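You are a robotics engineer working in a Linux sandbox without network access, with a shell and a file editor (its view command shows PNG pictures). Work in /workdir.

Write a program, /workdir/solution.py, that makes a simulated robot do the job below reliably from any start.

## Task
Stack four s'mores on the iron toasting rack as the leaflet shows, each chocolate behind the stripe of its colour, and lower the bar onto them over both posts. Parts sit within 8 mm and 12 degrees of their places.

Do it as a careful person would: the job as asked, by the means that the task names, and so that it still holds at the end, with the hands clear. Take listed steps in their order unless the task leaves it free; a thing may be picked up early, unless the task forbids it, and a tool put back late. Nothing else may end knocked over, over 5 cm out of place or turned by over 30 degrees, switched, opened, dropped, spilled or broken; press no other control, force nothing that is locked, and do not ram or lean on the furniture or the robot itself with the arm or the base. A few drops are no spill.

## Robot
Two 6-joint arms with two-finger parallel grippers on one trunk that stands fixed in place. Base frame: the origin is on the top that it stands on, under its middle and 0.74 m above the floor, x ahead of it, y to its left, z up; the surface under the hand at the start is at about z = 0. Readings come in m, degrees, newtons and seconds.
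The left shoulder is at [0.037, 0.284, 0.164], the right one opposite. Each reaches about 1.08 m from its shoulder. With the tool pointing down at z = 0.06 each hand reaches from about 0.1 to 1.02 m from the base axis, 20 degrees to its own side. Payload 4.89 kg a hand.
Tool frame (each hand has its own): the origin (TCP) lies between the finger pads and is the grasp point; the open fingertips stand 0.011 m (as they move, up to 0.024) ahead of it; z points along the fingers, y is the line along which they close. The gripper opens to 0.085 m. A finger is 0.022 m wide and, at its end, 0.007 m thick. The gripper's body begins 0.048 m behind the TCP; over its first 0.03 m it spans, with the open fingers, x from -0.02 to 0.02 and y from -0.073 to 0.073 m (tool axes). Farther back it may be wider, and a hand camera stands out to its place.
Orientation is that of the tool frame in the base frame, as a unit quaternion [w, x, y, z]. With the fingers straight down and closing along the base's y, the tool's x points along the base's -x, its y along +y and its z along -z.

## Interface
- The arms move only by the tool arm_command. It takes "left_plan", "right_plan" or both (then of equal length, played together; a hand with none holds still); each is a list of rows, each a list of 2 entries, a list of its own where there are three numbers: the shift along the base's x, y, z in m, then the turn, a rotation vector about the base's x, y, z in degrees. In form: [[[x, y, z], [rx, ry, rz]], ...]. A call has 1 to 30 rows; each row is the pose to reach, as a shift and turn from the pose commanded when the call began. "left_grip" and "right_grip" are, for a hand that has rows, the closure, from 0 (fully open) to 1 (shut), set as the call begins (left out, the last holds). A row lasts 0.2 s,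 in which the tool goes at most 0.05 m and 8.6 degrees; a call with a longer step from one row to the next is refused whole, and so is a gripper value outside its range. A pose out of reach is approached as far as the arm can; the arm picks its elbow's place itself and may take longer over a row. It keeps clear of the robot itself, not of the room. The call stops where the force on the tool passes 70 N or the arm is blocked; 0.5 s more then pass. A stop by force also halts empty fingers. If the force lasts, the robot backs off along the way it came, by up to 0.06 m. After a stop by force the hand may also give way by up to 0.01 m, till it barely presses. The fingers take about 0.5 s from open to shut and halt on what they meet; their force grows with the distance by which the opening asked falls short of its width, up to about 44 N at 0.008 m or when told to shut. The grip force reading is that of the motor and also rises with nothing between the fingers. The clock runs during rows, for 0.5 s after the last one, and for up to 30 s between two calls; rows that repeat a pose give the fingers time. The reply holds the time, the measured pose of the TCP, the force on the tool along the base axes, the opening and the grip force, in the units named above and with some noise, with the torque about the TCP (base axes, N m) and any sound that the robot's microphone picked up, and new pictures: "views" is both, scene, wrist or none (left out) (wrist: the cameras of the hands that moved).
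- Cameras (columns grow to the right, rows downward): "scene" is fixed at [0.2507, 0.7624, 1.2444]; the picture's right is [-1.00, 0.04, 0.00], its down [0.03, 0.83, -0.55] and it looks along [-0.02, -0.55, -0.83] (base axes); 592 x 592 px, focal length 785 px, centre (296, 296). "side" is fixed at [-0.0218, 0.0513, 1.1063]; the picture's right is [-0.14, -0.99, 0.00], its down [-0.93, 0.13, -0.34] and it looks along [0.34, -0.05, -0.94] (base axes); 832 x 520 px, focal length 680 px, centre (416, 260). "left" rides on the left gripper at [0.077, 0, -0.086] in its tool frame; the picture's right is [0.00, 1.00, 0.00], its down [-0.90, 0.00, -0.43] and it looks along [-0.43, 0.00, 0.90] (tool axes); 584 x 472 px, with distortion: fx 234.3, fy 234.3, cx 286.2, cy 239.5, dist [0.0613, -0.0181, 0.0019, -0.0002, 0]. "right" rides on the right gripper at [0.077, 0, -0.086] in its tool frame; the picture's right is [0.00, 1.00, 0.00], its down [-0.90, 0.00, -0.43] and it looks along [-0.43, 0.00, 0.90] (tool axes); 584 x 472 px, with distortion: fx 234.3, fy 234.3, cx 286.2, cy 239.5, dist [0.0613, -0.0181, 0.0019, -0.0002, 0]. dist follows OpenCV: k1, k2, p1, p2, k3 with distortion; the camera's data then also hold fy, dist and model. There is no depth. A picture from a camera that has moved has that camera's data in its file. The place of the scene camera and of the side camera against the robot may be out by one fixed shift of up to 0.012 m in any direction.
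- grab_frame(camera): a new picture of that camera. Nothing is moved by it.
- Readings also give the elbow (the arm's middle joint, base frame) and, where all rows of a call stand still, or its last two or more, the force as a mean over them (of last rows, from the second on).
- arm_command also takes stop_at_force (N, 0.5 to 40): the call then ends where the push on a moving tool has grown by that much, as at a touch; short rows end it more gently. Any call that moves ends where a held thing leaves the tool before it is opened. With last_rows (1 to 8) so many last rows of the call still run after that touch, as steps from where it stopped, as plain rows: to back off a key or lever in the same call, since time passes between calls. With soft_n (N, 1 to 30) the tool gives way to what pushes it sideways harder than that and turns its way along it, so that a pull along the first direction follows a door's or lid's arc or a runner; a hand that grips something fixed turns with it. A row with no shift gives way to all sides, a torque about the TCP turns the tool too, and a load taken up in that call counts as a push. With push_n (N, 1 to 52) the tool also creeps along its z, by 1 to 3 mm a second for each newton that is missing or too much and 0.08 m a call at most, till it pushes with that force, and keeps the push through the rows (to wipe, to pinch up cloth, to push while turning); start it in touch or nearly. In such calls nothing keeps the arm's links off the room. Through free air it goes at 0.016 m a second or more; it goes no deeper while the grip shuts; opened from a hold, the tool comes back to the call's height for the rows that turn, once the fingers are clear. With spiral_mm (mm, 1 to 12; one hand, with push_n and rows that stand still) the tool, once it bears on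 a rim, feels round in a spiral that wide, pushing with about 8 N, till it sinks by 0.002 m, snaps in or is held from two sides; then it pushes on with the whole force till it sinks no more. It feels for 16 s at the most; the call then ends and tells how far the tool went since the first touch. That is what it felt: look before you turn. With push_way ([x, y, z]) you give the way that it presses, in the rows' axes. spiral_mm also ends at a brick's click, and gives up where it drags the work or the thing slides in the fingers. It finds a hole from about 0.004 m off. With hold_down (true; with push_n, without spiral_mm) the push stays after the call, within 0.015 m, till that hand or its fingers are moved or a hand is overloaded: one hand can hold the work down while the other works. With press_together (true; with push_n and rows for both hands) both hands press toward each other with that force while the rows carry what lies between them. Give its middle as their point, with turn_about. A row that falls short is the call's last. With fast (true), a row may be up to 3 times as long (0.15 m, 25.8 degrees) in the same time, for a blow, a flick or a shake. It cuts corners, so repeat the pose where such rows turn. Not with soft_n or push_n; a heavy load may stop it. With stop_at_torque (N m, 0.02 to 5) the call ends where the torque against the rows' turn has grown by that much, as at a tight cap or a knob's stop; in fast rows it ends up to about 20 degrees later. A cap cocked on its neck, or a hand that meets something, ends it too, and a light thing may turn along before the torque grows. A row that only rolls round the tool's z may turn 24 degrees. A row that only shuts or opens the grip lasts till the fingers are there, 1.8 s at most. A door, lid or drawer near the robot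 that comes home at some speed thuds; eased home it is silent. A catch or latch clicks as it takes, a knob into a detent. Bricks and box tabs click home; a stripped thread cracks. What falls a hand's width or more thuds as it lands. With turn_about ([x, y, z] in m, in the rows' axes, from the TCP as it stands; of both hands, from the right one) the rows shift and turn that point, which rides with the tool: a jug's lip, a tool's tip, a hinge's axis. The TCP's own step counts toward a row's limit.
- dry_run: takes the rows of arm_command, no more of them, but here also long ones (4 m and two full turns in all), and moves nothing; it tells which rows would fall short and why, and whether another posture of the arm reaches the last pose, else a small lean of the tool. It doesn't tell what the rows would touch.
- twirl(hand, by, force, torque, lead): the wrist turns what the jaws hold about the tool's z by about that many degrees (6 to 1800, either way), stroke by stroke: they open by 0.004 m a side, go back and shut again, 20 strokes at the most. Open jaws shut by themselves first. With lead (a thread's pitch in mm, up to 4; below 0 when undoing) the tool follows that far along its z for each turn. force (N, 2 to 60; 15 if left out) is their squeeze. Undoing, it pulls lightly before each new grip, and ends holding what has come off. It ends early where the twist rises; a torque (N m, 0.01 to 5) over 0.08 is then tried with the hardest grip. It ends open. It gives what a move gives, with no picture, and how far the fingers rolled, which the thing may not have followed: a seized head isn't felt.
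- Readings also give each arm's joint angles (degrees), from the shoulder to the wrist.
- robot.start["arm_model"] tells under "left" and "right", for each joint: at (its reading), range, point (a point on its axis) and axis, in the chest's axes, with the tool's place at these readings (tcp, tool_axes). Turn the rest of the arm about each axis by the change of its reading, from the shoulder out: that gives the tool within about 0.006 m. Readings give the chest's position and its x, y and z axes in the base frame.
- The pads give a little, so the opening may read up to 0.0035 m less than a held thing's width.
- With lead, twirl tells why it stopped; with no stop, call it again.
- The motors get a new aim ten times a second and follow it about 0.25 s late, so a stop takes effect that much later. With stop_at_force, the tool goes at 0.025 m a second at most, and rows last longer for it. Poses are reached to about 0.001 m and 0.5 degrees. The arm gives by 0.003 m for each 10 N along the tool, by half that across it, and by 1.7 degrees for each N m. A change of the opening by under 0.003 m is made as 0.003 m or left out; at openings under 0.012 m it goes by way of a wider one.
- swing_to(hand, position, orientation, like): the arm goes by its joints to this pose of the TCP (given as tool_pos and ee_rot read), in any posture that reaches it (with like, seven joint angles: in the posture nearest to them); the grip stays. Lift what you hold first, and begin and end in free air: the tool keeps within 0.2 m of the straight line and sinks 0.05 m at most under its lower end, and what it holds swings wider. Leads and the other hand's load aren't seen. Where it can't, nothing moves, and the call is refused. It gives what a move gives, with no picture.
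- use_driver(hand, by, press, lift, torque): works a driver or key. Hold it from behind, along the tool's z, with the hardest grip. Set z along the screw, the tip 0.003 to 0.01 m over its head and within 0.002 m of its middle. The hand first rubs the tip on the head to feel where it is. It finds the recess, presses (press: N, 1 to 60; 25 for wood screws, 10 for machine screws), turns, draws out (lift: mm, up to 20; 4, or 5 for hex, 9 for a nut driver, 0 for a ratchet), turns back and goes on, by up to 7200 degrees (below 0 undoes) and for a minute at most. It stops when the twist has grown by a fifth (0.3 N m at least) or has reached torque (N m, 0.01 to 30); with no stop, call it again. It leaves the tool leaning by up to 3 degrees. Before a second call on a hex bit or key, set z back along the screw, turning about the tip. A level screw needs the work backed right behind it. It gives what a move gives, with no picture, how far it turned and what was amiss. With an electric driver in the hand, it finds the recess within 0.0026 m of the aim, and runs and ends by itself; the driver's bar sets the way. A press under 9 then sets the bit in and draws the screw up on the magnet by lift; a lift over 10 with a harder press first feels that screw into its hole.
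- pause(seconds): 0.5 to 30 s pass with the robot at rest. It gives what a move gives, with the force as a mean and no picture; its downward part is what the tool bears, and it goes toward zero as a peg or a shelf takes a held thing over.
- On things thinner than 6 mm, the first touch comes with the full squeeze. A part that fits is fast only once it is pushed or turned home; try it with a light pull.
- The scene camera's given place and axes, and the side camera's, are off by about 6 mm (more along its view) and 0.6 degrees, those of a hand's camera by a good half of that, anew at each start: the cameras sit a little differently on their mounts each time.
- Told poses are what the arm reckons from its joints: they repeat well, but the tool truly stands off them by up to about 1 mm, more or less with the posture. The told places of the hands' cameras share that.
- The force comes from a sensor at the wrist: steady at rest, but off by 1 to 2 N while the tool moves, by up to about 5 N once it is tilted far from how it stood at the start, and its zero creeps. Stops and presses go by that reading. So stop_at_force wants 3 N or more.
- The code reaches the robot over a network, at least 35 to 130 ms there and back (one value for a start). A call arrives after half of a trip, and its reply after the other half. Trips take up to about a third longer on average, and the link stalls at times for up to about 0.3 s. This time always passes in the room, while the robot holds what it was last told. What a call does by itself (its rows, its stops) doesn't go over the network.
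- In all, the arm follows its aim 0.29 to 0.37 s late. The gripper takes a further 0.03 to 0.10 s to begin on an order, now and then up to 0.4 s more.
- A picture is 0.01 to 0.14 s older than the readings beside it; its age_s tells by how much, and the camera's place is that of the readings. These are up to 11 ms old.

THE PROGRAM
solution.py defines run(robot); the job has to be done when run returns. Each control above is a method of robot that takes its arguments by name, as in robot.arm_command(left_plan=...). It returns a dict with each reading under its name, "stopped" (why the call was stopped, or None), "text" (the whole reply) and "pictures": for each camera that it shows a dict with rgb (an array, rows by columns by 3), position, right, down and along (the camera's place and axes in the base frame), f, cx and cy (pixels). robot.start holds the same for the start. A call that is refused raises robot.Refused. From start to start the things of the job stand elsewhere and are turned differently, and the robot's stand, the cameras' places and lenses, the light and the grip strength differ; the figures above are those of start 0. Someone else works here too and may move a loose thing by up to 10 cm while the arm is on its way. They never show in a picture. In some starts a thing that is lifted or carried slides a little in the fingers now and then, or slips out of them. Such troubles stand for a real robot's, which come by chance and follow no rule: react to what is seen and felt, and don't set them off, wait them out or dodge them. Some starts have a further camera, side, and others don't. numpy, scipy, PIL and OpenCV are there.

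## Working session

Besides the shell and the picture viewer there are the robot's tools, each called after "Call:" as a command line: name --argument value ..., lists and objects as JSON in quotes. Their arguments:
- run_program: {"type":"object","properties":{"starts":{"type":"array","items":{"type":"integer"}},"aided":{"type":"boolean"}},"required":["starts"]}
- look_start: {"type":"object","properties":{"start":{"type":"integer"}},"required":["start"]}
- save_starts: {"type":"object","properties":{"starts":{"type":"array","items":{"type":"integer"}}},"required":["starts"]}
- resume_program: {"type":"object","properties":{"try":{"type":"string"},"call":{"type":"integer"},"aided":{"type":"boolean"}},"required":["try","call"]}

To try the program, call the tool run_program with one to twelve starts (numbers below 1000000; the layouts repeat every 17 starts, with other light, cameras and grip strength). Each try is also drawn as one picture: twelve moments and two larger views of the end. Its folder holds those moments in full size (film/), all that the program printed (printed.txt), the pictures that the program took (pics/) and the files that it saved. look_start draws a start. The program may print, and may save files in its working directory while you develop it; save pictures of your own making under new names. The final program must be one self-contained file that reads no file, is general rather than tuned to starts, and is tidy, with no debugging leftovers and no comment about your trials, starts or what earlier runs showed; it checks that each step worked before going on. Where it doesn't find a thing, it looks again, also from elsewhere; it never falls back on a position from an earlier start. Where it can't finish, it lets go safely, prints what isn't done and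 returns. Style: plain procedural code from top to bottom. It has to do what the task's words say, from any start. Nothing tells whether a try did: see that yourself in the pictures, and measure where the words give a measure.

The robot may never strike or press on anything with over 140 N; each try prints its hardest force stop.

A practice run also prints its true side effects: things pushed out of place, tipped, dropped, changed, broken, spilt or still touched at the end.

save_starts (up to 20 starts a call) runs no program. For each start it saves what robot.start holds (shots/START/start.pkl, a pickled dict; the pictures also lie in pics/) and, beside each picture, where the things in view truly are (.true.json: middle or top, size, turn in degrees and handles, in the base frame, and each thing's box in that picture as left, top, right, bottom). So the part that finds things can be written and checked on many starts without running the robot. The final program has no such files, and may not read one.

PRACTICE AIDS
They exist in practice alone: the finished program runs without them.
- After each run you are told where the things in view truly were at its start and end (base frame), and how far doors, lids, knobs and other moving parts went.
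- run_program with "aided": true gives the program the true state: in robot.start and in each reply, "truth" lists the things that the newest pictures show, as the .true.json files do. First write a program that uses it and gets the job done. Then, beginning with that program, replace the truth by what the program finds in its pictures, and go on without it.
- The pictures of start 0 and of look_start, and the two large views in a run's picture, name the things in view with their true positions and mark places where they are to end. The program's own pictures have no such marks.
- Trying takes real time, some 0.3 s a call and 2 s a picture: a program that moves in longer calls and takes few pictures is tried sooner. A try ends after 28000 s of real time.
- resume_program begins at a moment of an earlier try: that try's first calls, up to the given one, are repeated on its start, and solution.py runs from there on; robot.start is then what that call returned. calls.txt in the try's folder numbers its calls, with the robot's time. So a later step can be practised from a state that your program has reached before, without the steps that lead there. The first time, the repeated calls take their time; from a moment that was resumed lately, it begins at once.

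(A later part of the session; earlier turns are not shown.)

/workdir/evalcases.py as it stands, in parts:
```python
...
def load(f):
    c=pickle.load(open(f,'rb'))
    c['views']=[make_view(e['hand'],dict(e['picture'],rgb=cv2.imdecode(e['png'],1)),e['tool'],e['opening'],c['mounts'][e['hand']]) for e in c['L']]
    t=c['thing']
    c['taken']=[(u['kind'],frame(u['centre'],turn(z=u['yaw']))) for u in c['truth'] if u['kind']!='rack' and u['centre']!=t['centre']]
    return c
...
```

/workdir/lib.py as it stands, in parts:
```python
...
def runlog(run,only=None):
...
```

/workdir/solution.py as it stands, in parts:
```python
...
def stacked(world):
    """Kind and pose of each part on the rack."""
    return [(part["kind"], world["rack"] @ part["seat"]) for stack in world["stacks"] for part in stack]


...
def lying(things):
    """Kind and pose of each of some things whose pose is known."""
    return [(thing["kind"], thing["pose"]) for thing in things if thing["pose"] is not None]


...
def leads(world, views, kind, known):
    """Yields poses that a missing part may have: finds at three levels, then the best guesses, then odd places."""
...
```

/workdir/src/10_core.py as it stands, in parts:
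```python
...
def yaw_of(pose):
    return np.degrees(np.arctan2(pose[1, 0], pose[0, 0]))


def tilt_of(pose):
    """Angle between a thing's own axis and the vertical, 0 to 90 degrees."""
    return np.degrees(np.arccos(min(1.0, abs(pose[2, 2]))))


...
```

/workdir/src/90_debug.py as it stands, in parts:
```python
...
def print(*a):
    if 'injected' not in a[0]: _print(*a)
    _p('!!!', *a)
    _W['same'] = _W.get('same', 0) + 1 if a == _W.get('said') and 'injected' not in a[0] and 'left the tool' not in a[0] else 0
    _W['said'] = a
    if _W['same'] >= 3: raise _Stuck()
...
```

```bash
cd /workdir; cat src/50_stack.py
```

```text
# ---------------------------------------------------------------- planning a move

GRIP = {"cracker": 0.0535, "chocolate": 0.0375, "marshmallow": 0.029, "bar": 0.008}
PLAY = 0.012
LEANS = (0, 12, -12, 22, -22, 32, -32, 40, -40, 48, -48)
OFFSETS = {"cracker": (0, 0.016, -0.016), "chocolate": (0, 0.011, -0.011), "marshmallow": (0,)}
HOVER, LANE = 0.04, 0.08
FINGER_END = lattice((0, 0.0065, -0.004), (0.022, 0.013, 0.008), 0.0045)


def seat(bay, layer):
    """Where a part belongs, in the rack's frame."""
    below = sum(HEIGHT[kind] for kind in LAYERS[:layer])
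    return frame((BAYS[bay], 0, PLATE_TOP + below + HEIGHT[LAYERS[layer]] / 2))


def suits(world, thing, bay):
    """Whether a part is the one that a bay needs next."""
    if LAYERS[len(world["stacks"][bay]):][:1] != (thing["kind"],):
        return False
    if thing["kind"] != "chocolate":
        return True
    return world["white_above"] is not None and (thing["shade"] > world["white_above"]) == world["white_bays"][bay]


def twins(pose, kind):
    """The poses in which a part fills the same room; the fingers are to close along the y axis of one of them."""
    if kind != "marshmallow" or tilt_of(pose) < 1:
        step = {"marshmallow": 30, "bar": 180}.get(kind, 90)
        return [pose @ frame(rotation=turn(z=yaw)) for yaw in range(0, 360, step)]
    level = np.cross((0, 0, 1), pose[:3, 2])
    level /= np.linalg.norm(level)
    return [frame(pose[:3, 3], np.column_stack([np.cross(y, z), y, z]))
            for z in (pose[:3, 2], -pose[:3, 2]) for y in (level, -level)]


def hold(kind, lean, offset=0.0):
    """The tool's pose in the frame of the part that it holds. The fingertips end above the part's underside."""
    axes = pointing_down(0, lean)
    if kind == "marshmallow":
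        tips = 0.005 * axes[:, 2]
    else:
        underside = 0.005 if kind == "bar" else -HEIGHT[kind] / 2
        tips = np.array([offset, 0, underside + 0.0005 + 0.011 * abs(axes[2, 0])])
    return frame(tips - tip_depth(WIDTH[kind]) * axes[:, 2], axes)


def digging(world, tool, kind):
    """How deep the ends of the fingers would stand in the floor."""
    ends = FINGER_END + (0, WIDTH[kind] / 2, tip_depth(WIDTH[kind]))
    ends = apply(tool, np.vstack([ends, ends * (1, -1, 1)]))
    return max((floor_under(world, ends) - ends[:, 2]).max(), 0)


def blocked(world, tool):
    """Whether the fingers have met something where they would stand with this pose."""
    tips = (0, 0, 0.022)
    return any(np.linalg.norm(apply(tool, tips) - apply(pose, tips)) < 0.007 and abs(tool[:3, 1] @ pose[:3, 1]) > 0.97
               for pose in world["blocked"])


def burden(world, hand, tool, kind, points):
    """How awkward it is for a hand to grip or free a part at this pose; infinite where it can't."""
    lean = np.degrees(np.arccos(np.clip(-tool[2, 2], -1, 1)))
    cost = strain(hand, tool) + (lean / 15) ** 2 if lean < 63 else np.inf
    if cost == np.inf or refused(world, hand, tool) or blocked(world, tool):
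        return np.inf
    room = clearance(tool, hand_boxes(WIDTH[kind], WIDTH[kind] + PLAY), points)
    depth = digging(world, tool, kind)
    return cost + 600 * max(0.007 - room, 0) + 2000 * depth if room > 0 and depth < 0.003 else np.inf


def ways(world, kind, pose, points, offsets, crosswise=None):
    """For each hand and hold, the cost and the best twin of a pose. The fingers had best close along crosswise."""
    best, poses = {}, twins(pose, kind)
    points = points[np.linalg.norm(points - pose[:3, 3], axis=1) < 0.36]
    for hand, lean, offset in product(SIDE, LEANS, offsets):
        grip = hold(kind, lean, offset)
        costs = [burden(world, hand, twin @ grip, kind, points) + 100 * abs(offset)
                 + (0 if crosswise is None else 3 - 3 * abs(twin[:3, 1] @ crosswise)) for twin in poses]
        best[hand, lean, offset] = min(costs), poses[int(np.argmin(costs))]
    return best


def best_job(world, things, goals):
    """The job that takes one of the things to a goal (bay and pose) and leaves the easiest rest; or None."""
    kind = things[0]["kind"]
    offsets = OFFSETS[kind] if len(things) == 1 else (0,)
    around = [obstacles(world, thing) for thing in things]
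    picks = [ways(world, kind, thing["pose"], points, offsets) for thing, points in zip(things, around)]
    jobs, costs = {}, np.full((len(things), len(goals)), 1000.0)
    for column, (bay, goal) in enumerate(goals):
        nearest = int(np.argmin([gap(thing["pose"], goal) for thing in things]))
        places = ways(world, kind, goal, around[nearest], offsets, goal[:3, 1])
        for row, (thing, pick) in enumerate(zip(things, picks)):
            totals = {way: pick[way][0] + places[way][0] + 0.5 * (way[0] != world["hand"]) for way in pick}
            hand, *grip = way = min(totals, key=totals.get)
            suited = bay is None or suits(world, thing, bay)
            if totals[way] < np.inf and suited and not covered(goal, kind, around[row]):
                costs[row, column] = totals[way]
                jobs[row, column] = {"thing": thing, "hand": hand, "hold": hold(kind, *grip), "from": pick[way][1],
                                     "to": places[way][1], "bay": bay}
    return jobs.get(min(zip(*linear_sum_assignment(costs)), key=lambda cell: costs[cell], default=None))


def plan(world, things, layer):
    """A job that brings one of some like things to its bay or, failing that, to a free spot to be gripped anew."""
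    kind = things[0]["kind"]
    bays = [(bay, world["rack"] @ seat(bay, layer)) for bay, stack in enumerate(world["stacks"])
            if len(stack) == layer and kind == LAYERS[layer]]
    job = best_job(world, things, bays)
    awkward = [thing for thing in things if strayed(world, kind, thing["pose"]) or tilt_of(thing["pose"]) > 1]
    if job is None and awkward:
        spots = [(None, pose) for name, pose in world["spots"] if name == kind and tilt_of(pose) < 1]
        return best_job(world, awkward, spots)
    return job


def loaded_boxes(kind, grip):
    """The boxes of a hand with one more for the part that it holds."""
    points = apply(inverse(grip), SOLIDS[kind])
    return np.concatenate([hand_boxes(WIDTH[kind], WIDTH[kind]), [[points.min(0), points.max(0)]]])


def in_lane(rack, side, grip, tool):
    """A pose of the tool, shifted so that the part it holds passes the rack on one side."""
    x, y, _ = apply(inverse(rack) @ tool @ inverse(grip), (0, 0, 0))
    return shifted(tool, side * rack[:3, 1] * max(0, LANE - side * y) * np.clip((0.28 - abs(x)) / 0.07, 0, 1))


def delivery(world, job, start, goal):
    """A path that takes the held thing to just above a goal, by a lane beside the stacks once they are tall."""
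    hand, thing, rack, end = job["hand"], job["thing"], world["rack"], goal @ job["hold"]
    boxes, points = loaded_boxes(thing["kind"], job["hold"]), obstacles(world, thing)
    x, y, _ = apply(inverse(rack) @ start @ inverse(job["hold"]), (0, 0, 0))
    sides = [np.copysign(1, y)] + [-np.copysign(1, y)] * int(abs(x) > POSTS[1])
    tall = job["bay"] is not None and len(world["stacks"][job["bay"]]) > 1
    for side, height in product(sides, (0.014, 0.025, HOVER)) if tall else ():
        hover = raised(end, height)
        entry = shifted(hover, side * LANE * rack[:3, 1])
        way_in = [entry] + straight(entry, hover)
        if all(strain(hand, pose) < 4 and clearance(pose, boxes, points) > 0.005 for pose in way_in):
            path = route(world, hand, start, entry, boxes, thing, partial(in_lane, rack, side, job["hold"]))
            if path:
                return path + way_in
    return route(world, hand, start, raised(end, HOVER), boxes, thing)


def can_do(world, job):
    """Whether the arm has a way to the part and on to its place; a pose that it lacks is noted as refused."""
    hand, first, last = job["hand"], job["from"] @ job["hold"], job["to"] @ job["hold"]
    take_turn(world, hand)
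    start, path = tool_pose(world, hand), []
    for tool, leg in ((first, route(world, hand, start, raised(first, HOVER), hand_boxes(0.03, WIDE_OPEN))),
                      (last, delivery(world, job, first, job["to"]))):
        if leg:
            path += [leg[k] for k in np.linspace(0, len(leg) - 1, 12).astype(int)] + [tool]
        if not leg or "fall short" in world["robot"].dry_run(**{hand + "_plan": rows_of(start, path)})["text"]:
            world["refused"].append((hand, tool))
            return False
    return True


# ---------------------------------------------------------------- taking and leaving things

def attempts(world, pose, within=0.005):
    """How often a hand has set out for a part at this place, or to draw one there."""
    return sum(np.linalg.norm(other[:3, 3] - pose[:3, 3]) < within for other in world["attempts"])


def soft_opening(world, hand, aim):
    """An opening near aim that the fingers reach in one go, tried in the air: a second step dents soft food."""
    asked = aim
    for _ in range(6):
        landed = set_fingers(world, hand, asked)
        set_fingers(world, hand, WIDTH["marshmallow"] + PLAY)
        if -0.0007 < landed - asked < -0.00015:
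            break
        asked = landed + 0.0003 if landed < aim + 0.0008 else landed - 0.0007
    return asked


def reach_down(world, job, pose):
    """Lowers the open fingers round a thing."""
    kind, tool = job["thing"]["kind"], pose @ job["hold"]
    if lower(world, job["hand"], tool) > (0.008 if kind == "marshmallow" else 0.002):
        world["blocked"].append(tool)
        raise Trouble(f"the fingers met something beside the {kind}")


def close_on(world, job, pose, opening):
    """Grips the thing at this pose, which the fingers bring to their middle, and notes how it is held."""
    hand, thing = job["hand"], job["thing"]
    set_fingers(world, hand, opening)
    tool = tool_pose(world, hand)
    job["hold"] = inverse(shifted(pose, tool[:3, 1] * ((tool[:3, 3] - pose[:3, 3]) @ tool[:3, 1]))) @ tool
    job["back"], thing["pose"], world["job"], world["blocked"] = tool, pose, job, []
    if world["now"][hand + "_grasp_force"] < (0.25 if thing["kind"] == "marshmallow" else 2):
        raise Trouble(f"the fingers missed the {thing['kind']}")


def see_in_hand(view, job):
    """The pose of the thing between the fingers, or None where it isn't seen there."""
    kind, expected = job["thing"]["kind"], view["tool"] @ inverse(job["hold"])
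    firm, slid = (fit_pose([view], expected, SHAPES[kind], (0.003, 0.003, z, 0, 0, 0), (8, 5, 3, 2))
                  for z in (0, 0.003))
    as_firm, as_slid = likeness(view, firm, kind), likeness(view, slid, kind)
    if max(as_firm, as_slid) < 0.5:
        return None
    if kind == "marshmallow":
        # Squeezed, its outline tells its place less well than the grip does.
        return expected
    return slid if as_slid > as_firm + 0.12 else firm


def holding(world, job):
    """Whether the thing is still between the fingers; a marshmallow gives too little force to go by."""
    force = world["now"][job["hand"] + "_grasp_force"]
    if job["thing"]["kind"] == "marshmallow":
        return force > 0.6 or see_in_hand(look(world, job["hand"]), job) is not None
    return force > 2


def carry(world, job, goal):
    """Takes the held thing to just above a pose and gives the view from there."""
    hand, thing = job["hand"], job["thing"]
    path = delivery(world, job, tool_pose(world, hand), goal)
    if not path:
        raise Trouble(f"there is no clear way for the {thing['kind']}")
    move(world, {hand: path})
    if not holding(world, job):
        raise Trouble(f"the {thing['kind']} has slipped out of the fingers")
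    return look(world, hand)


def let_go(world, job):
    """Opens the fingers and draws the hand back."""
    set_fingers(world, job["hand"], WIDTH[job["thing"]["kind"]] + PLAY)
    world["job"] = None
    lift(world, job["hand"], HOVER)


# ---------------------------------------------------------------- stacking

def see_rack(world, view, held=()):
    """The rack's pose in a view from above it."""
    view = masked(view, stacked(world) + list(held))
    rack = fit_pose([view], world["rack"], SHAPES["rack"], (0.0005, 0.0005, 0, 0, 0, 0.1), (4, 3, 2))
    if likeness(view, rack, "rack") < 0.55 or gap(rack, world["rack"]) > 0.003:
        raise Trouble("the rack has moved")
    return rack


def see_again(view, pose, kind, within, least=0.55):
    """A part's pose in a view from close by, where it is about where it should be."""
    if not showing([view], pose, kind, 0.2):
        return pose
    score, seen = best_fit([view], pose, kind, 2.2 * within * (kind in HEIGHT))
    if score < least or gap(seen, pose) > within:
        raise Trouble(f"the {kind} is not where it was")
    return seen


def pick_up(world, job):
    """Looks at a part from above and from between the fingers, grips it, and draws it from under what covers it."""
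    hand, thing, kind = job["hand"], job["thing"], job["thing"]["kind"]
    others = food(world)
    world["attempts"].append(thing["pose"])
    thing["doubted"] = True
    travel(world, {hand: raised(job["from"] @ job["hold"], HOVER)}, WIDTH[kind] + PLAY)
    opening = GRIP[kind]
    if kind == "marshmallow":
        opening = soft_opening(world, hand, opening - 0.0008 * min(attempts(world, thing["pose"]) - 1, 3))
    view = uncovered(look(world, hand), others, job["from"], kind)
    pose = see_again(view, job["from"], kind, 0.01)
    pose = settle(clear_views(thing["views"], others, pose, kind) + [view], job["from"], kind)
    pose = see_again(view, min(twins(pose, kind), key=lambda twin: np.abs(twin - job["from"]).sum()), kind, 0.005)
    reach_down(world, job, pose)
    view = uncovered(look(world, hand), others, pose, kind)
    close_on(world, job, see_again(view, pose, kind, 0.004, 0.45), opening)
    points = solid_points(tops(world))
    ways_out = np.vstack([disc((0, 0, length / 2), length, 16) for length in np.arange(0, 0.04, 0.004)])
    way_out = next((way for way in ways_out if not covered(shifted(thing["pose"], way), kind, points, 0.004)), None)
    if way_out is not None and way_out.any():
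        move(world, {hand: straight(job["back"], shifted(job["back"], way_out), 0.003)})


def nearest_twin(goal, pose, kind):
    """The goal, turned about the vertical to that of its twins which is nearest to the pose."""
    off = wrap(yaw_of(pose) - yaw_of(goal))
    return goal @ frame(rotation=turn(z=off if kind == "marshmallow" else 90 * round(off / 90)))


def set_down(world, job, layer):
    """Carries the held part to its goal, sets it down there and notes its pose as seen afterwards."""
    hand, thing, kind = job["hand"], job["thing"], job["thing"]["kind"]
    view = carry(world, job, job["to"])
    pose = see_in_hand(view, job)
    if pose is None:
        raise Trouble(f"the {kind} has slid in the fingers")
    goal = job["to"] if job["bay"] is None else see_rack(world, view, [(kind, pose)]) @ seat(job["bay"], layer)
    goal = nearest_twin(goal, pose, kind)
    slide = max((view["tool"] @ inverse(job["hold"]))[2, 3] - pose[2, 3], 0)
    if lower(world, hand, raised(goal, 0.0005) @ inverse(raised(pose, slide)) @ view["tool"]) > slide + 0.004:
        raise Trouble(f"the {kind} met something above its place")
    thing["pose"] = goal
    let_go(world, job)
    view = look(world, hand)
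    thing.update(pose=see_again(view, goal, kind, 0.012), views=[view], doubted=False)


def accept(world, thing):
    """Counts a loose part as stacked if it sits well on a bay that needs it."""
    local = inverse(world["rack"]) @ thing["pose"]
    for bay, stack in enumerate(world["stacks"]):
        if suits(world, thing, bay):
            goal = seat(bay, len(stack))
            if (gap(local, goal) < 0.005 and abs(local[2, 3] - goal[2, 3]) < 0.003 and tilt_of(local) < 1
                    and (thing["kind"] == "marshmallow" or abs(wrap(yaw_of(local), 90)) < 7)):
                stack.append({"kind": thing["kind"], "seat": local})
                world["loose"] = [other for other in world["loose"] if other is not thing]


def layers_done(world):
    return min(len(stack) for stack in world["stacks"])


def over_the_bays(world, thing):
    points = solid_points(lying([thing]))
    return any(covered(world["rack"] @ seat(bay, 0), "cracker", points) for bay in range(len(BAYS)))


def first_stray(world, layer):
    """The highest of the strayed parts that are due or lie in the way, or None."""
    strays = [thing for thing in world["loose"] if strayed(world, thing["kind"], thing["pose"])
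              and (thing["kind"] == LAYERS[layer] or over_the_bays(world, thing)
                   or any(covered(other["pose"], other["kind"], solid_points(lying([thing])), -0.003)
                          for other in world["loose"] if other is not thing))]
    return max(strays, key=lambda thing: thing["pose"][2, 3], default=None)


def next_job(world, things, layer):
    """The next job with one of these things that an arm can do, or None."""
    for _ in range(150):
        job = plan(world, things, layer) if things else None
        if job is None or can_do(world, job):
            return job
    return None


def roomier_pose(world, thing):
    """A new pose that a part can be drawn to with few bumps, and where it is easy to grip."""
    kind, pose, points, options = thing["kind"], thing["pose"], obstacles(world, thing), []
    points = points[np.linalg.norm(points - pose[:3, 3], axis=1) < 0.25]
    shifts = np.vstack([disc((0, 0, 0), length) for length in (0.02, 0.04, 0.07)])
    for shift, twist in product(shifts, (0, 22, -22, 45, -45)):
        end, cost = nudged(pose, np.array([*shift, 0, 0, twist])), 30 * np.linalg.norm(shift) + abs(twist) / 30
        for step in straight(pose, end, 0.005):
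            body = apply(step, SOLIDS[kind])
            floor = floor_under(world, body)
            cost += 3 * (covered(step, kind, points, -0.001) or (floor - body[:, 2]).max() > 0.003)
        rest = frame((*end[:2, 3], floor.max() + HEIGHT[kind] / 2), turn(z=yaw_of(end)))
        cost += min(20, *(burden(world, hand, twin @ hold(kind, 0), kind, points)
                          for hand, twin in product(SIDE, twins(rest, kind))))
        options.append((cost + 20 * attempts(world, end, 0.015), end))
    return min(options, key=lambda option: option[0])[1]


def drag(world, thing):
    """Presses the fingertips lightly on a part that can't be gripped, and draws it to where there is more room."""
    kind, pose, end = thing["kind"], thing["pose"], roomier_pose(world, thing)
    opening, points, options = WIDTH[kind] / 2 - 0.004, obstacles(world, thing), []
    world["attempts"].append(end)
    thing["doubted"] = True
    for hand, yaw, ahead in product(SIDE, range(0, 360, 30), (0, WIDTH[kind] / 4)):
        tips = pose[:3, 3] + (end - pose)[:3, 3] * ahead / gap(end, pose) + (0, 0, HEIGHT[kind] / 2)
        first = raised(frame(tips, pointing_down(yaw)), tip_depth(opening))
        tools = first, end @ inverse(pose) @ first
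        cost = sum(strain(hand, tool) + 600 * max(0.007 - clearance(tool, hand_boxes(opening, opening), points), 0)
                   for tool in tools)
        options.append((cost + 100 * ahead, hand, tools))
    cost, hand, tools = min(options, key=lambda option: option[0])
    if cost == np.inf:
        raise Trouble(f"neither arm reaches the {kind}")
    take_turn(world, hand)
    travel(world, {hand: raised(tools[0], HOVER)}, opening)
    touch = lower(world, hand, raised(tools[0], -0.004)) - 0.004
    first, last = (raised(tool, touch) for tool in tools)
    follow(world, {hand: [first] * 3 + straight(first, last, 0.004) + [last]}, push_n=4)
    lift(world, hand, HOVER)


def stack_layer(world):
    """Puts the next layer on all four bays. A strayed part goes first, and the table is surveyed again after it."""
    layer = layers_done(world)
    while layers_done(world) == layer:
        stray = first_stray(world, layer)
        things = [stray] if stray else [thing for thing in world["loose"] if thing["kind"] == LAYERS[layer]]
        job = None if stray and attempts(world, stray["pose"]) > 2 else next_job(world, things, layer)
        if job:
            pick_up(world, job)
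            set_down(world, job, layer)
            accept(world, job["thing"])
        elif stray:
            drag(world, stray)
        else:
            world["blocked"].clear()
            raise Trouble(f"no {LAYERS[layer]} can be brought to the rack")
        if stray:
            return
```

```bash
cd /workdir; cat src/60_bar.py src/70_run.py src/90_debug.py; cat exp/inject.py; cat lib.py story.py
```

```text
# ---------------------------------------------------------------- the bar

CAMERA_AT = np.array([0.077, 0, -0.086])
ENDS = np.array([(x, 0, 0) for x in POSTS])
# Shifts along and across the rack at which the eyes are offered to the posts, one after the other.
OFFERS = ((0, 0), (0, 0.002), (0, -0.002), (0.002, 0), (-0.002, 0), (0.002, 0.002), (-0.002, -0.002),
          (0.002, -0.002), (-0.002, 0.002))


def overhead(pose, level, side):
    """The tool's pose with the camera straight above the rack or the bar, which lies across the picture."""
    axes = pointing_down(yaw_of(pose) + side)
    return frame(pose[:3, 3] + (0, 0, level + 0.21) - axes @ CAMERA_AT, axes)


def ends_off(pose, goal):
    """How far each end of the bar is from its goal, in the goal's axes."""
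    return apply(inverse(goal) @ pose, ENDS) - ENDS


def plan_bar(world, goal):
    """The easiest way to take the bar to a pose, with both ends of the way seen from the same side."""
    bar, points, jobs = world["bar"], obstacles(world, world["bar"]), []
    if bar["pose"] is None:
        raise Trouble("the bar is not to be seen")
    for hand, lean, side, start in product(SIDE, LEANS[:5], (90, -90), twins(bar["pose"], "bar")):
        end = max(twins(goal, "bar"), key=lambda twin: twin[:3, 0] @ start[:3, 0])
        grip = hold("bar", lean)
        cost = sum(burden(world, hand, pose @ grip, "bar", points) + strain(hand, overhead(pose, EYE_TOP, side))
                   for pose in (start, end))
        jobs.append({"thing": bar, "hand": hand, "hold": grip, "from": start, "to": end, "bay": None, "side": side,
                     "cost": cost})
    for job in sorted(jobs, key=lambda job: job["cost"]):
        if job["cost"] < np.inf and can_do(world, job):
            return job
    raise Trouble("neither arm can carry the bar")


def see_eyes(view, pose):
    """The bar's pose as the holes of its eyes tell it."""
    seen = fit_pose([view], pose, SHAPES["bar"], (0.003, 0.003, 0, 0, 0, 1))
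    seen = fit_pose([view], seen, SHAPES["eyes"], (0.002, 0.002, 0.001, 0, 0, 0.5), (3, 2, 2))
    if likeness(view, seen, "bar") < 0.55 or gap(seen, pose) > 0.005:
        raise Trouble("the bar is not where it was")
    return raised(seen, pose[2, 3] - seen[2, 3])


def pick_up_bar(world, job):
    """Grips the bar by its handle."""
    hand, nominal = job["hand"], job["hold"]
    view, = look_from(world, {hand: overhead(job["from"], EYE_TOP, job["side"])})
    pose = see_eyes(view, job["from"])
    travel(world, {hand: raised(pose @ nominal, HOVER)}, WIDTH["bar"] + PLAY)
    see_again(look(world, hand), pose, "bar", 0.004)
    reach_down(world, job, pose)
    see_again(look(world, hand), pose, "bar", 0.004, 0.45)
    close_on(world, job, pose, GRIP["bar"])
    # The flat pads square the handle up, so of its turns in the hand only that about the closing line is left.
    pitch = turn_of(job["hold"][:3, :3] @ nominal[:3, :3].T)[1]
    job["hold"] = frame(job["hold"][:3, 3] * (1, 0, 1), turn(y=pitch) @ nominal[:3, :3])


def bar_off(world, job, goal):
    return ends_off(tool_pose(world, job["hand"]) @ inverse(job["hold"]), goal)


def thread(world, job, rack):
    """Feels both eyes onto the posts. An eye that lands on a tip stops the hand or tilts it."""
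    hand = job["hand"]
    for shift in OFFERS:
        above = raised(rack @ frame((*shift, 0)), POST_TOP + 0.006)
        if lower(world, hand, above @ job["hold"]) > 0.003:
            raise Trouble("the bar met something above the posts")
        for _ in range(6):
            if np.abs(bar_off(world, job, above)[:, :2]).max() > 0.0007:
                follow(world, {hand: [above @ job["hold"]] * 2})
        lower(world, hand, raised(tool_pose(world, hand), -0.016))
        if bar_off(world, job, rack)[:, 2].max() < POST_TOP - 0.007:
            return
        lift(world, hand, 0.016)
    raise Trouble("the eyes do not go over the posts")


def put_bar_on(world):
    """Lowers the bar over both posts onto the s'mores."""
    job = plan_bar(world, raised(world["rack"], STACK_TOP))
    hand = job["hand"]
    view, = look_from(world, {hand: overhead(job["to"], POST_TOP - STACK_TOP, job["side"])})
    rack = max(twins(see_rack(world, view), "bar"), key=lambda twin: twin[:3, 0] @ job["to"][:3, 0])
    pick_up_bar(world, job)
    view = carry(world, job, raised(rack, STACK_TOP))
    see_rack(world, view, [("bar", view["tool"] @ inverse(job["hold"]))])
    thread(world, job, rack)
    tool = tool_pose(world, hand)
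    lower(world, hand, raised(tool, STACK_TOP - bar_off(world, job, rack)[:, 2].mean()))
    world["bar"]["pose"] = raised(rack, STACK_TOP)
    let_go(world, job)


def put_bar_aside(world):
    """Takes the bar off the rack and lays it where it lay at first."""
    job = plan_bar(world, world["bar_home"])
    pick_up_bar(world, job)
    carry(world, job, job["to"])
    lower(world, job["hand"], job["to"] @ job["hold"])
    world["bar"]["pose"] = job["to"]
    let_go(world, job)


def bar_is_on(world):
    """Whether, seen from above, the bar rests on the four s'mores with a post through each eye."""
    hand, tool = min(((hand, overhead(world["rack"], POST_TOP, side)) for hand, side in product(SIDE, (90, -90))),
                     key=lambda way: strain(*way) + (way[0] != world["hand"]))
    take_turn(world, hand)
    view, = look_from(world, {hand: tool})
    goal = raised(see_rack(world, view), STACK_TOP)
    pose = fit_pose([view], goal, SHAPES["bar"], (0.003, 0.003, 0.003, 0, 0.5, 1))
    return (likeness(view, pose, "bar") > 0.55 and (np.abs(ends_off(pose, goal)) < (0.003, 0.003, 0.005)).all()
            and not [stack.pop() for stack in world["stacks"] if top_is_gone(world, [view], stack)])


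# ---------------------------------------------------------------- the job

def clear_hands(world):
    """Puts back what a hand still holds, and takes both hands out of the way."""
    job = world["job"]
    if job and holding(world, job):
        hand, thing = job["hand"], job["thing"]
        path = route(world, hand, tool_pose(world, hand), raised(job["back"], HOVER),
                     loaded_boxes(thing["kind"], job["hold"]), thing)
        if path and gap(tool_pose(world, hand), job["back"]) > 0.003:
            follow(world, {hand: path})
        lower(world, hand, job["back"])
    if job:
        let_go(world, job)
    for hand in sorted(SIDE, key=lambda hand: hand != world["hand"]):
        park(world, hand)


def next_stage(world):
    """Surveys the table and does the stage that is due; tells whether the job is done."""
    survey(world)
    for thing in sorted(world["loose"], key=lambda thing: thing["pose"][2, 3]):
        accept(world, thing)
    complete = layers_done(world) == len(LAYERS)
    if over_the_bays(world, world["bar"]):
        if complete and bar_is_on(world):
            return True
        put_bar_aside(world)
        return False
    if world["bar_home"] is None:
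        world["bar_home"] = world["bar"]["pose"]
    if not complete:
        stack_layer(world)
        return False
    put_bar_on(world)
    return bar_is_on(world)


def run(robot):
    world = {"robot": robot, "now": dict(robot.start), "mounts": {}, "surveys": 0, "hand": "left", "job": None,
             "refused": [], "blocked": [], "attempts": [], "spots": [],
             "rack": None, "leaflet": None, "boards": None, "bar": {"kind": "bar", "pose": None}, "bar_home": None,
             "loose": [], "stacks": [[] for _ in BAYS], "white_bays": None, "white_above": None}
    done, setbacks = False, (Trouble, robot.Refused, ValueError, cv2.error)
    for _ in range(50):
        try:
            done = done or next_stage(world)
        except setbacks as trouble:
            print(f"Looking again, as {trouble}.")
        try:
            clear_hands(world)
            if done:
                print("The four s'mores are stacked and the bar is on them.")
                return
        except setbacks as trouble:
            print(f"The hands are not clear yet, as {trouble}.")
    print(f"Not done: the bays hold {[len(stack) for stack in world['stacks']]} of {len(LAYERS)} parts each, "
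          f"and the bar is {'' if done else 'not '}on.")


# ======== DEVELOPMENT ONLY
import time, pickle, functools, traceback
np.set_printoptions(precision=1, suppress=True, linewidth=200)
_T0 = time.time(); _LOG = []; _W = {}
_print = print; _TXT = []
def _p(*a): _TXT.append(' '.join(map(str, (f"[{time.time()-_T0:4.0f}s t={_W['w']['now']['t']:.0f}]", *a))))
class _Stuck(BaseException): pass
def print(*a):
    if 'injected' not in a[0]: _print(*a)
    _p('!!!', *a)
    _W['same'] = _W.get('same', 0) + 1 if a == _W.get('said') and 'injected' not in a[0] and 'left the tool' not in a[0] else 0
    _W['said'] = a
    if _W['same'] >= 3: raise _Stuck()
def _f(P): return None if P is None else f"({P[0,3]*1e3:.1f},{P[1,3]*1e3:.1f},{P[2,3]*1e3:.1f} yaw {yaw_of(P):.1f} tilt {tilt_of(P):.0f})"
def _wrap(name, after=None, before=None):
    f = globals()[name]
    def g(*a, **k):
        if before: before(*a, **k)
        try: r = f(*a, **k)
        except (ValueError, cv2.error):
            _p('CRASH', traceback.format_exc()); raise
        if after: after(r, *a, **k)
        return r
    globals()[name] = g
def _truth(P, kind):
    n = {'rack': 'iron', 'cracker': 'graham', 'chocolate': 'choc', 'marshmallow': 'marsh', 'bar': 'bar'}[kind]
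    T = [t for t in _W.get('truth') or [] if n in t['name']]
    if not T: return ''
    t = min(T, key=lambda t: np.linalg.norm(P[:3, 3] - t['centre']))
    return f" TRUTH-est {(t['centre']-P[:3,3])*1e3} yaw {wrap(t['yaw']-yaw_of(P),90):.1f} tilt {t['tilt']}"
def _view(r, hand, p, tool, opening, mount):
    r['id'] = len(_LOG)
    w = _W['w']
    png = cv2.imencode('.png', p['rgb'])[1].tobytes()
    with open('log.bin', 'ab') as f: at = f.tell(); f.write(png)
    _LOG.append(dict(hand=hand, picture={k: v for k, v in p.items() if k != 'rgb'}, at=(at, len(png)), tool=tool,
                     opening=opening, truth=_W.get('truth'), t=w['now']['t'], notes=[]))
_wrap('make_view', _view)
def _note(view, *a): _LOG[view['id']]['notes'].append(a)
def _surveyed(r, w):
    if time.time() - _T0 > _LIMIT: raise _Stuck()
    n = len(w['loose']); old = _W.get('loose', [])
    new = [t for t in w['loose'] if not any(np.abs(t['pose'] - o).max() < 0.01 and gap(t['pose'], o) < 0.002 for o in old)]
    _W['loose'] = [t['pose'] for t in w['loose']]
    _p('SURVEY to view', len(_LOG), 'rack', _f(w['rack']), 'bar', _f(w['bar']['pose']), 'leaflet', _f(w['leaflet']), 'white', w['white_bays'], 'stacks', [len(s) for s in w['stacks']], 'loose', n, 'missing', [missing(w, k) for k in HEIGHT], ''.join(f"\n   {t['kind']} {_f(t['pose'])} {t['shade']:.0f}" for t in new))
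_RESUME = None; _LIMIT = 5000
def _resume(w):
    if _RESUME and 'w' not in _W:
        import os, glob
        old = pickle.load(open(glob.glob(f"/workdir/runs/{_RESUME}_{os.getcwd().split('_')[-1]}/log.pkl")[0], 'rb'))[1]
        old['spots'] += [(t['kind'], t['pose']) for t in old['loose'] if t.get('strayed') is False]
        w.update({k: v for k, v in old.items() if k in w and k not in ('refused', 'blocked', 'attempts')})
    _W.update(w=w)
_wrap('survey', _surveyed, _resume)
_wrap('examine', lambda r, w, k, p, v, s: _p('EXAMINE', k, p[:3, 3] * 1e3, 'views', r[1][0]['id'] if r[1] else '', len(_LOG), _f(r[0]), '' if r[0] is None else _truth(r[0], k)))
_wrap('roomier_pose', lambda r, w, t: _p('DRAG', t['kind'], _f(t['pose']), '->', _f(r)))
_wrap('follow', lambda r, w, p, o=None, **k: 'push_n' in k and _p('  PUSH', r, [(_f(tool_pose(w, h)), _f(q[-1]), w['now'][h + '_force']) for h, q in p.items()], w['now']['text'][:200]))
_wrap('calibrate', lambda r, w, h, v: _p('calibrated', h, w['mounts'][h][:3, 3] * 1e3, turn_of(w['mounts'][h][:3, :3]), _f(w['rack'])))
_wrap('can_do', lambda r, w, j: _p('JOB' if r else 'refused', j['hand'], j['thing']['kind'], _f(j['from']), '-> bay', j.get('bay'), _f(j['to']), 'lean', round(tilt_of(j['hold'])), 'hold', j['hold'][:3, 3] * 1e3))
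_wrap('lower', lambda r, w, h, g: _p('  lowered: left %.1f' % (r * 1e3), (w['now']['stopped'] or '')[:60], 'off', (tool_pose(w, h)[:3, 3] - g[:3, 3]) * 1e3, 'F', w['now'][h + '_force'], 'T', w['now'][h + '_wrist_torque']))
_wrap('carry', None, lambda w, j, g: (lambda p: p and _p('  carry rows', len(p), 'hover %.0f' % ((p[-1] - g @ j['hold'])[2, 3] * 1e3), 'top %.0f' % (max(q[2, 3] for q in p) * 1e3)))(delivery(w, j, tool_pose(w, j['hand']), g)))
_wrap('soft_opening', lambda r, w, h, a: _p('  soft %.1f' % (r * 1e3)))
_wrap('close_on', lambda r, w, j, p, o: _p('  gripped %.1f' % (o * 1e3), w['now'][j['hand'] + '_grip_width'], w['now'][j['hand'] + '_grasp_force'], 'F', w['now'][j['hand'] + '_force']))
_see_again = see_again
def see_again(view, pose, kind, within, least=0.55):
    _note(view, 'again', kind, pose, within)
    try:
        s = _see_again(view, pose, kind, within, least)
    except Trouble:
        s = slide_to_fit([view], pose, kind, (8, 5, 3, 2))
        _p('  see FAILED', view['id'], (s[:3, 3] - pose[:3, 3]) * 1e3, 'like %.2f' % likeness(view, s, kind), _truth(pose, kind))
        raise
    _p('  see', view['id'], (s[:3, 3] - pose[:3, 3]) * 1e3, 'yaw %.1f like %.2f' % (wrap(yaw_of(s) - yaw_of(pose)), likeness(view, s, kind)), _truth(s, kind))
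    return s
def _inhand(r, v, j):
    kind, e = j['thing']['kind'], v['tool'] @ inverse(j['hold']); _note(v, 'hand', kind, e)
    if r is None: _p('  in hand NONE', v['id'], 'like %.2f' % likeness(v, e, kind), _truth(e, kind))
    else: _p('  in hand', v['id'], (r[:3, 3] - e[:3, 3]) @ v['tool'][:3, :3] * 1e3, 'tilt %.1f like %.2f' % (tilt_of(r), likeness(v, r, kind)), 'grip', _W['w']['now'][v['hand'] + '_grasp_force'], _truth(r, kind))
_wrap('see_in_hand', _inhand)
def _rack(w, v, held=()):
    _note(v, 'rack', w['rack'], stacked(w) + list(held)); m = masked(v, stacked(w) + list(held))
    r = fit_pose([m], w['rack'], SHAPES["rack"], (0.0005, 0.0005, 0, 0, 0, 0.1), (4, 3, 2))
    _p('  rack', (r[:3, 3] - w['rack'][:3, 3]) * 1e3, '%.2f like %.2f' % (yaw_of(r) - yaw_of(w['rack']), likeness(m, r, 'rack')))
_wrap('see_rack', None, _rack)
def _still(r, views, pose, kind, least=0.6, share=None):
    if pose is None: return
    V = showing(views, pose, kind, share); q = quality(V, pose if r is None else r, kind)
    if r is None or q < least + 0.1: _p('  still', kind, _f(pose), 'views', len(V), 'q %.2f of %.2f' % (q, least), 'GONE' if r is None else '')
_wrap('still_there', _still)
_wrap('see_eyes', lambda r, v, p: _p('  eyes', v['id'], ends_off(r, p)[:, :2].ravel() * 1e3, 'like %.2f %.2f' % (likeness(v, r, 'bar'), likeness(v, r, 'eyes'))), lambda v, p: _note(v, 'eyes', p))
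_wrap('bar_off', lambda r, w, j, g: (_W.get('off') != str(r)) and (_W.update(off=str(r)) or _p('  bar off', r.ravel() * 1e3)))
_wrap('ends_off', lambda r, p, g: traceback.extract_stack()[-3].name == 'bar_is_on' and _p('  final ends', r.ravel() * 1e3))
_wrap('bar_is_on', lambda r, w: _p('bar_is_on', r))
_run = run
class _Robot:
    def __init__(s, r): s.r = r; s.start = r.start
    def __getattr__(s, n): return getattr(s.r, n)
    def dry_run(s, **k):
        r = s.r.dry_run(**k)
        if 'short' in r['text']: _p('  dry:', r['text'][:230])
        return r
    def grab_frame(s, **k):
        r = s.r.grab_frame(**k); _W['truth'] = r.get('truth')
        return r
_wrap('holding', lambda r, w, j: r or _p('  not holding', w['now'][j['hand'] + '_grasp_force'], w['now'][j['hand'] + '_grip_width']))
def run(robot):
    robot = _Robot(robot)
    try:
        _run(robot)
    except _Stuck:
        _print('STUCK', [len(s) for s in _W['w']['stacks']])
    except Exception:
        print(traceback.format_exc())
    w = {k: v for k, v in _W['w'].items() if k not in ('robot', 'now', 'job')}
    for t in w['loose'] + sum(w['stacks'], []): t.pop('views', None)
    pickle.dump((_LOG, w), open('log.pkl', 'wb'))
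    import resource; _p('end', 'max MB', resource.getrusage(0).ru_maxrss // 1000, 'cpu', time.process_time())
    open('log.txt', 'w').write('\n'.join(_TXT) + '\n')

_SEED = 3; _FORCE = 0.0
_DROP = {0: (0.0, 1), 1: (0.0, 4), 2: (0.3, 2), 3: (0.6, 4), 4: (0.9, 2)}
_carry = carry
def _rng(world):
    return _W.setdefault('rng', np.random.default_rng(int(abs(world['robot'].start['right_tool_pos'][0]) * 1e5) + int(world['robot'].start['pictures']['left']['rgb'].sum()) + _SEED))
def carry(world, job, goal):
    rng = _rng(world)
    hand, thing = job['hand'], job['thing']
    n = _W.setdefault('drops', {}); key = layers_done(world)
    if rng.random() > _DROP[key][0] or n.get(key, 0) >= _DROP[key][1]: return _carry(world, job, goal)
    n[key] = n.get(key, 0) + 1
    path = delivery(world, job, tool_pose(world, hand), goal)
    if not path or len(path) < 6: return _carry(world, job, goal)
    k = int(rng.integers(max(4, len(path) - 18), len(path)))
    follow(world, {hand: path[:k]})
    follow(world, {hand: (path[k:] + path[-1:] * 3)[:3]}, WIDTH[thing['kind']] + 0.007)
    _p('INJECT', thing['kind'], k, len(path), _f(tool_pose(world, hand)))
    set_fingers(world, hand, WIDTH[thing['kind']] + PLAY)
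    raise Trouble('injected drop')
_next_job = next_job
def next_job(world, things, layer):
    if len(things) == 1 and strayed(world, things[0]['kind'], things[0]['pose']) and _rng(world).random() < _FORCE:
        _p('INJECT forced drag'); return None
    return _next_job(world, things, layer)
import glob
for _f in sorted(glob.glob('/workdir/src/[0-8]*.py')): exec(compile(open(_f).read(),_f,'exec'))
import dev,mont,time,pickle
np.set_printoptions(precision=2,suppress=True,linewidth=170)
def tool(S,h): q=S[h+'_ee_rot']; return frame(S[h+'_tool_pos'],Rotation.from_quat([*q[1:],q[0]]).as_matrix())
CAL=pickle.load(open('/workdir/cal.pkl','rb'))
def data(calibrated=True,only=None):
    for s,f in dev.runs():
        if (calibrated and s<30) or (only and s not in only): continue
        st,L,T=dev.getlog(f)
        V=[dict(make_view(h,p,tool(S,h),S[h+'_grip_width'],CAL[s,h][0] if calibrated else np.eye(4)),tag=tag,hand=h) for tag,h,S,p,tr in L]
        yield s,V,T
def draw(v,pose,shape,im=None,k=1,col=(255,0,0)):
    if im is None: im=cv2.resize(v['rgb'].astype(np.uint8),None,fx=k,fy=k,interpolation=cv2.INTER_CUBIC)
    for b,_,sp in shape:
        p,n=outline(v,pose,b,sp/2)
        for q in (project(v,apply(pose,p))+0.5)*k-0.5: cv2.circle(im,tuple(np.round(q).astype(int)),0,col,-1)
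    return im
def patch(v,pose,z,hx,hy,res):
    g=np.stack(np.meshgrid(np.arange(-hx,hx,res),-np.arange(-hy,hy,res),[z]),-1)[:,:,0]
    return sample(v['rgb'],project(v,apply(pose,g))).clip(0,255).astype(np.uint8)
def crop(v,pose,shape,half=50,k=3):
    im=draw(v,pose,shape,k=k); c=(project(v,pose[:3,3])*k).astype(int); h=half*k
    im=cv2.copyMakeBorder(im,h,h,h,h,0); c=np.clip(c,0,[584*k,472*k]); return im[c[1]:c[1]+2*h,c[0]:c[0]+2*h,::-1].copy()
def runlog(run,only=None):
    path=glob.glob(f'/workdir/runs/{run}*/log.pkl')[0]
    L,w=pickle.load(open(path,'rb'))
    V=[]
    for i,e in enumerate(L):
        if only is not None and not only(i,e): V.append(None); continue
        if 'at' in e:
            f=open(path[:-3]+'bin','rb'); f.seek(e['at'][0]); e['png']=np.frombuffer(f.read(e['at'][1]),np.uint8)
        p=dict(e['picture'],rgb=cv2.imdecode(e['png'],1))
        V.append(dict(make_view(e['hand'],p,e['tool'],e['opening'],w['mounts'].get(e['hand'],np.eye(4))),id=i,notes=e['notes'],truth=e['truth'],t=e['t'],opening=e['opening']))
    return V,w
def sheet(ims,cols,out='v/a.png',k=1):
    ims=list(ims)+[np.zeros_like(ims[0])]*(-len(ims)%cols)
    im=np.vstack([np.hstack(ims[i:i+cols]) for i in range(0,len(ims),cols)])
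    cv2.imwrite(out,cv2.resize(im,None,fx=k,fy=k,interpolation=cv2.INTER_AREA))
def bgr(v): return v['rgb'].astype(np.uint8)[:,:,::-1]
import sys,re,glob
def story(run,tail=None,full=False):
    L=open(glob.glob(f'/workdir/runs/{run}*/log.txt')[0]).read().split('\n'); out=[]
    for l in L:
        l=re.sub(r'^\[ *\d+s t=(\d+)\]',r'\1',l)
        if 'SURVEY' in l: l=re.sub(r'rack \(.*?\) bar (\(.*?\)|None) leaflet .*? stacks',r'bar \1 stacks',l)
        if full or re.search('JOB|refused|EXAMINE|DRAG|INJECT|!!!|SURVEY|^   (cracker|choc|marsh)|FAILED|CRASH|GONE',l): out.append(l.replace('Looking again, as ','')[:190])
    return out
if __name__=='__main__':
    o=story(sys.argv[1],full=len(sys.argv)>4); a,b=float(sys.argv[2]),float(sys.argv[3]); t=0
    for l in o:
        m=re.match(r'(\d+) ',l)
        if m: t=int(m.group(1))
        if a<=t<=b: print(l)
```

```bash
cd /workdir; ls runs | tail -10; D=$(ls -d runs/024*149); ls $D $D/film; cat $D/printed.txt | head -40; grep -n -B14 -A3 -E "stopped|70" $D/calls.txt | grep -E "22[0-3][0-9]|24[89][0-9]|25[01][0-9]" | cut -c1-220 | head -60
```

```text
023_start146
023_start147
024_start148
024_start149
024_start150
024_start151
024_start152
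024_start153
024_start154
024_start155
runs/024_start149:
calls.txt
film
film.png
log.bin
log.pkl
log.txt
pics
printed.txt
solution.py

runs/024_start149/film:
00_0s.png
01_66s.png
02_151s.png
03_338s.png
04_538s.png
05_830s.png
06_1147s.png
07_1412s.png
08_1791s.png
09_2513s.png
10_3129s.png
11_3888s.png
Looking again, as the arm was stopped in row 23 (left hand): the held thing left the tool; the commanded pose is now the measured one.
Looking again, as the arm was stopped in row 26 (left hand): the force on the tool passed its limit at 70 N (the readings are from after the stop); the commanded pose is now the measured one.
Looking again, as the arm was stopped in row 25 (left hand): the force on the tool passed its limit at 70 N (the readings are from after the stop); the commanded pose is now the measured one.
Looking again, as the cracker has slid in the fingers.
Looking again, as the arm was stopped in row 28 (right hand): the held thing left the tool; the commanded pose is now the measured one.
STUCK [3, 3, 2, 2]
786-786 2512.6 s arm_command
787-787 2518.8 s arm_command
```

```bash
cd /workdir; python3 story.py 024*149 2000 2600 | head -70
```

```text
2030 EXAMINE cracker [225.7 115.   18.3] views 262 265 None 
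2084 EXAMINE cracker [ 207.4 -171.5   20. ] views 265 268 None 
2139 EXAMINE cracker [207.3 -93.8  20. ] views 268 271 None 
2194 EXAMINE cracker [ 209.  -101.7   20. ] views 271 274 None 
2194 EXAMINE marshmallow [ 46.6 -45.4  15.6] views 243 274 (46.5,-45.4,15.6 yaw 93.2 tilt 90)  TRUTH-est [ 0.5 -0.6  0.4] yaw 0.8 tilt 90
2230 !!! the arm was stopped in row 26 (left hand): the force on the tool passed its limit at 70 N (the readings are from after the stop); the commanded pose is now the measured one.
2252   still chocolate (227.8,-130.0,16.0 yaw -77.6 tilt 0) views 3 q 0.29 of 0.42 GONE
2313 EXAMINE cracker [225.5 116.4  18.3] views 282 285 None 
2367 EXAMINE cracker [ 207.4 -171.3   20. ] views 285 288 None 
2422 EXAMINE cracker [207.4 -93.6  20. ] views 288 291 None 
2477 EXAMINE cracker [ 209.  -101.5   20. ] views 291 294 None 
2513 !!! the arm was stopped in row 25 (left hand): the force on the tool passed its limit at 70 N (the readings are from after the stop); the commanded pose is now the measured one.
2535   still chocolate (227.9,-130.1,16.0 yaw -77.5 tilt 0) views 3 q 0.22 of 0.42 GONE
2596 EXAMINE cracker [225.8 115.7  18.3] views 302 305 None 
```

View /workdir/runs/024_start149/film/09_2513s.png

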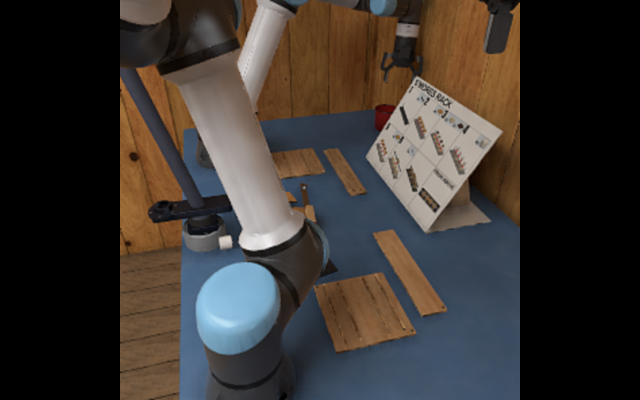

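```bash
cd /workdir; D=runs/024_start149; awk '{t=$2+0} (t>2185 && t<2255) || (t>2470 && t<2530)' $D/calls.txt; cat > /tmp/a.py <<'E'
from lib import *
L,w=pickle.load(open('runs/024_start149/log.pkl','rb'))
for i in range(268,284): e=L[i]; print(i,e['hand'],round(e['t']),e['tool'][:3,3]*1e3,'yaw',round(yaw_of(e['tool'])),'tilt',round(tilt_of(e['tool'])))
print(w['leaflet'], w['rack'])
E
python3 - < /tmp/a.py
```

```text
735 2186.1 s arm_command
736 2186.1 s grab_frame
737 2192.5 s arm_command
738 2193.8 s arm_command
739 2229.8 s arm_command
740 2236.2 s arm_command
741 2241.2 s arm_command
742 2241.2 s grab_frame
743 2241.3 s grab_frame
744 2245.2 s arm_command
745 2245.2 s grab_frame
746 2245.3 s grab_frame
747 2248.5 s arm_command
748 2248.6 s grab_frame
749 2248.7 s grab_frame
750 2252.5 s arm_command
751 2252.6 s grab_frame
752 2252.7 s grab_frame
784 2475.9 s arm_command
785 2477.2 s arm_command
786 2512.6 s arm_command
787 2518.8 s arm_command
788 2523.8 s arm_command
789 2523.8 s grab_frame
790 2524.0 s grab_frame
791 2527.8 s arm_command
792 2527.8 s grab_frame
793 2528.0 s grab_frame
268 right 2120 [190.3 -77.  132.8] yaw 135 tilt 12
269 right 2125 [ 190.5 -110.7  132.3] yaw -135 tilt 12
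270 right 2131 [ 224.2 -110.8  132.2] yaw -45 tilt 12
271 right 2174 [191.5 -85.  132. ] yaw 135 tilt 12
272 right 2180 [ 192.2 -118.9  133.2] yaw -135 tilt 12
273 right 2186 [ 226.  -118.   132.1] yaw -45 tilt 12
274 left 2241 [452.4 427.6 250.4] yaw -180 tilt 0
275 right 2241 [ 452.5 -141.9  249.6] yaw -180 tilt 0
276 left 2245 [453.  157.8 250.2] yaw 180 tilt 0
277 right 2245 [ 452.8 -412.4  250.4] yaw 180 tilt 0
278 left 2248 [347.7 157.9 219.9] yaw 180 tilt 25
279 right 2248 [ 347.9 -412.   220.2] yaw -180 tilt 25
280 left 2252 [347.5 427.4 219.5] yaw -180 tilt 25
281 right 2252 [ 347.7 -141.9  219.9] yaw 180 tilt 25
282 left 2296 [242.3 133.3 131. ] yaw 45 tilt 12
283 left 2301 [209.3 133.4 130.5] yaw 135 tilt 12
[[ 1.   -0.    0.    0.54]
 [ 0.    1.    0.    0.08]
 [ 0.    0.    1.    0.  ]
 [ 0.    0.    0.    1.  ]] [[ 0.21  0.98  0.    0.2 ]
 [-0.98  0.21  0.   -0.01]
 [ 0.    0.    1.    0.  ]
 [ 0.    0.    0.    1.  ]]
```

```bash
cd /workdir; cat > /tmp/a.py <<'E'
from lib import *
L,w=pickle.load(open('runs/024_start149/log.pkl','rb'))
print([(i,round(L[i]['t'])) for i in range(240,264)])
V,w=runlog('024_start149',only=lambda i,e: 274<=i<282)
V=[v for v in V if v]
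known=stacked(w)+[k for k in lying(w['loose']) if k[0]!='marshmallow']
print([(k,p[:3,3]*1e3) for k,p in lying(w['loose'])])
w['surveys']=5
for lead in leads(w,V,'marshmallow',known): print(lead[:3,3]*1e3,tilt_of(lead))
E
python3 - < /tmp/a.py; grep -n "" runs/024_start149/log.txt | sed -n '/t=2194/,/t=2252/p' | cut -c1-250
```

```text
[(240, 1642), (241, 1642), (242, 1646), (243, 1646), (244, 1689), (245, 1695), (246, 1700), (247, 1737), (248, 1743), (249, 1749), (250, 1792), (251, 1798), (252, 1804), (253, 1845), (254, 1851), (255, 1857), (256, 1900), (257, 1906), (258, 1912), (259, 1955), (260, 1961), (261, 1967), (262, 2013), (263, 2018)]
[('cracker', array([222.67, 115.16,  12.02])), ('cracker', array([235.66,  30.09,  11.92])), ('cracker', array([229.86, -46.03,  18.42])), ('marshmallow', array([ 46.54, -45.35,  15.64])), ('marshmallow', array([ 201.68, -132.49,   44.8 ]))]
[ 46.47 -45.39  15.3 ] 89.36818229310262
[ 46.46 -45.41  15.27] 89.60921438539492
[ 30.26 -41.62   0.  ] 0.0
[ 39.17 -51.63  20.  ] 0.0
[ 178.19 -128.39   20.  ] 0.0
[ 93.79 229.89  20.  ] 0.0
333:[3079s t=2194] EXAMINE cracker [ 209.  -101.7   20. ] views 271 274 None 
334:[3085s t=2194] EXAMINE marshmallow [ 46.6 -45.4  15.6] views 243 274 (46.5,-45.4,15.6 yaw 93.2 tilt 90)  TRUTH-est [ 0.5 -0.6  0.4] yaw 0.8 tilt 90
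335:[3115s t=2230] !!! Looking again, as the arm was stopped in row 26 (left hand): the force on the tool passed its limit at 70 N (the readings are from after the stop); the commanded pose is now the measured one.
336:[3140s t=2252]   still chocolate (227.8,-130.0,16.0 yaw -77.6 tilt 0) views 3 q 0.29 of 0.42 GONE
```

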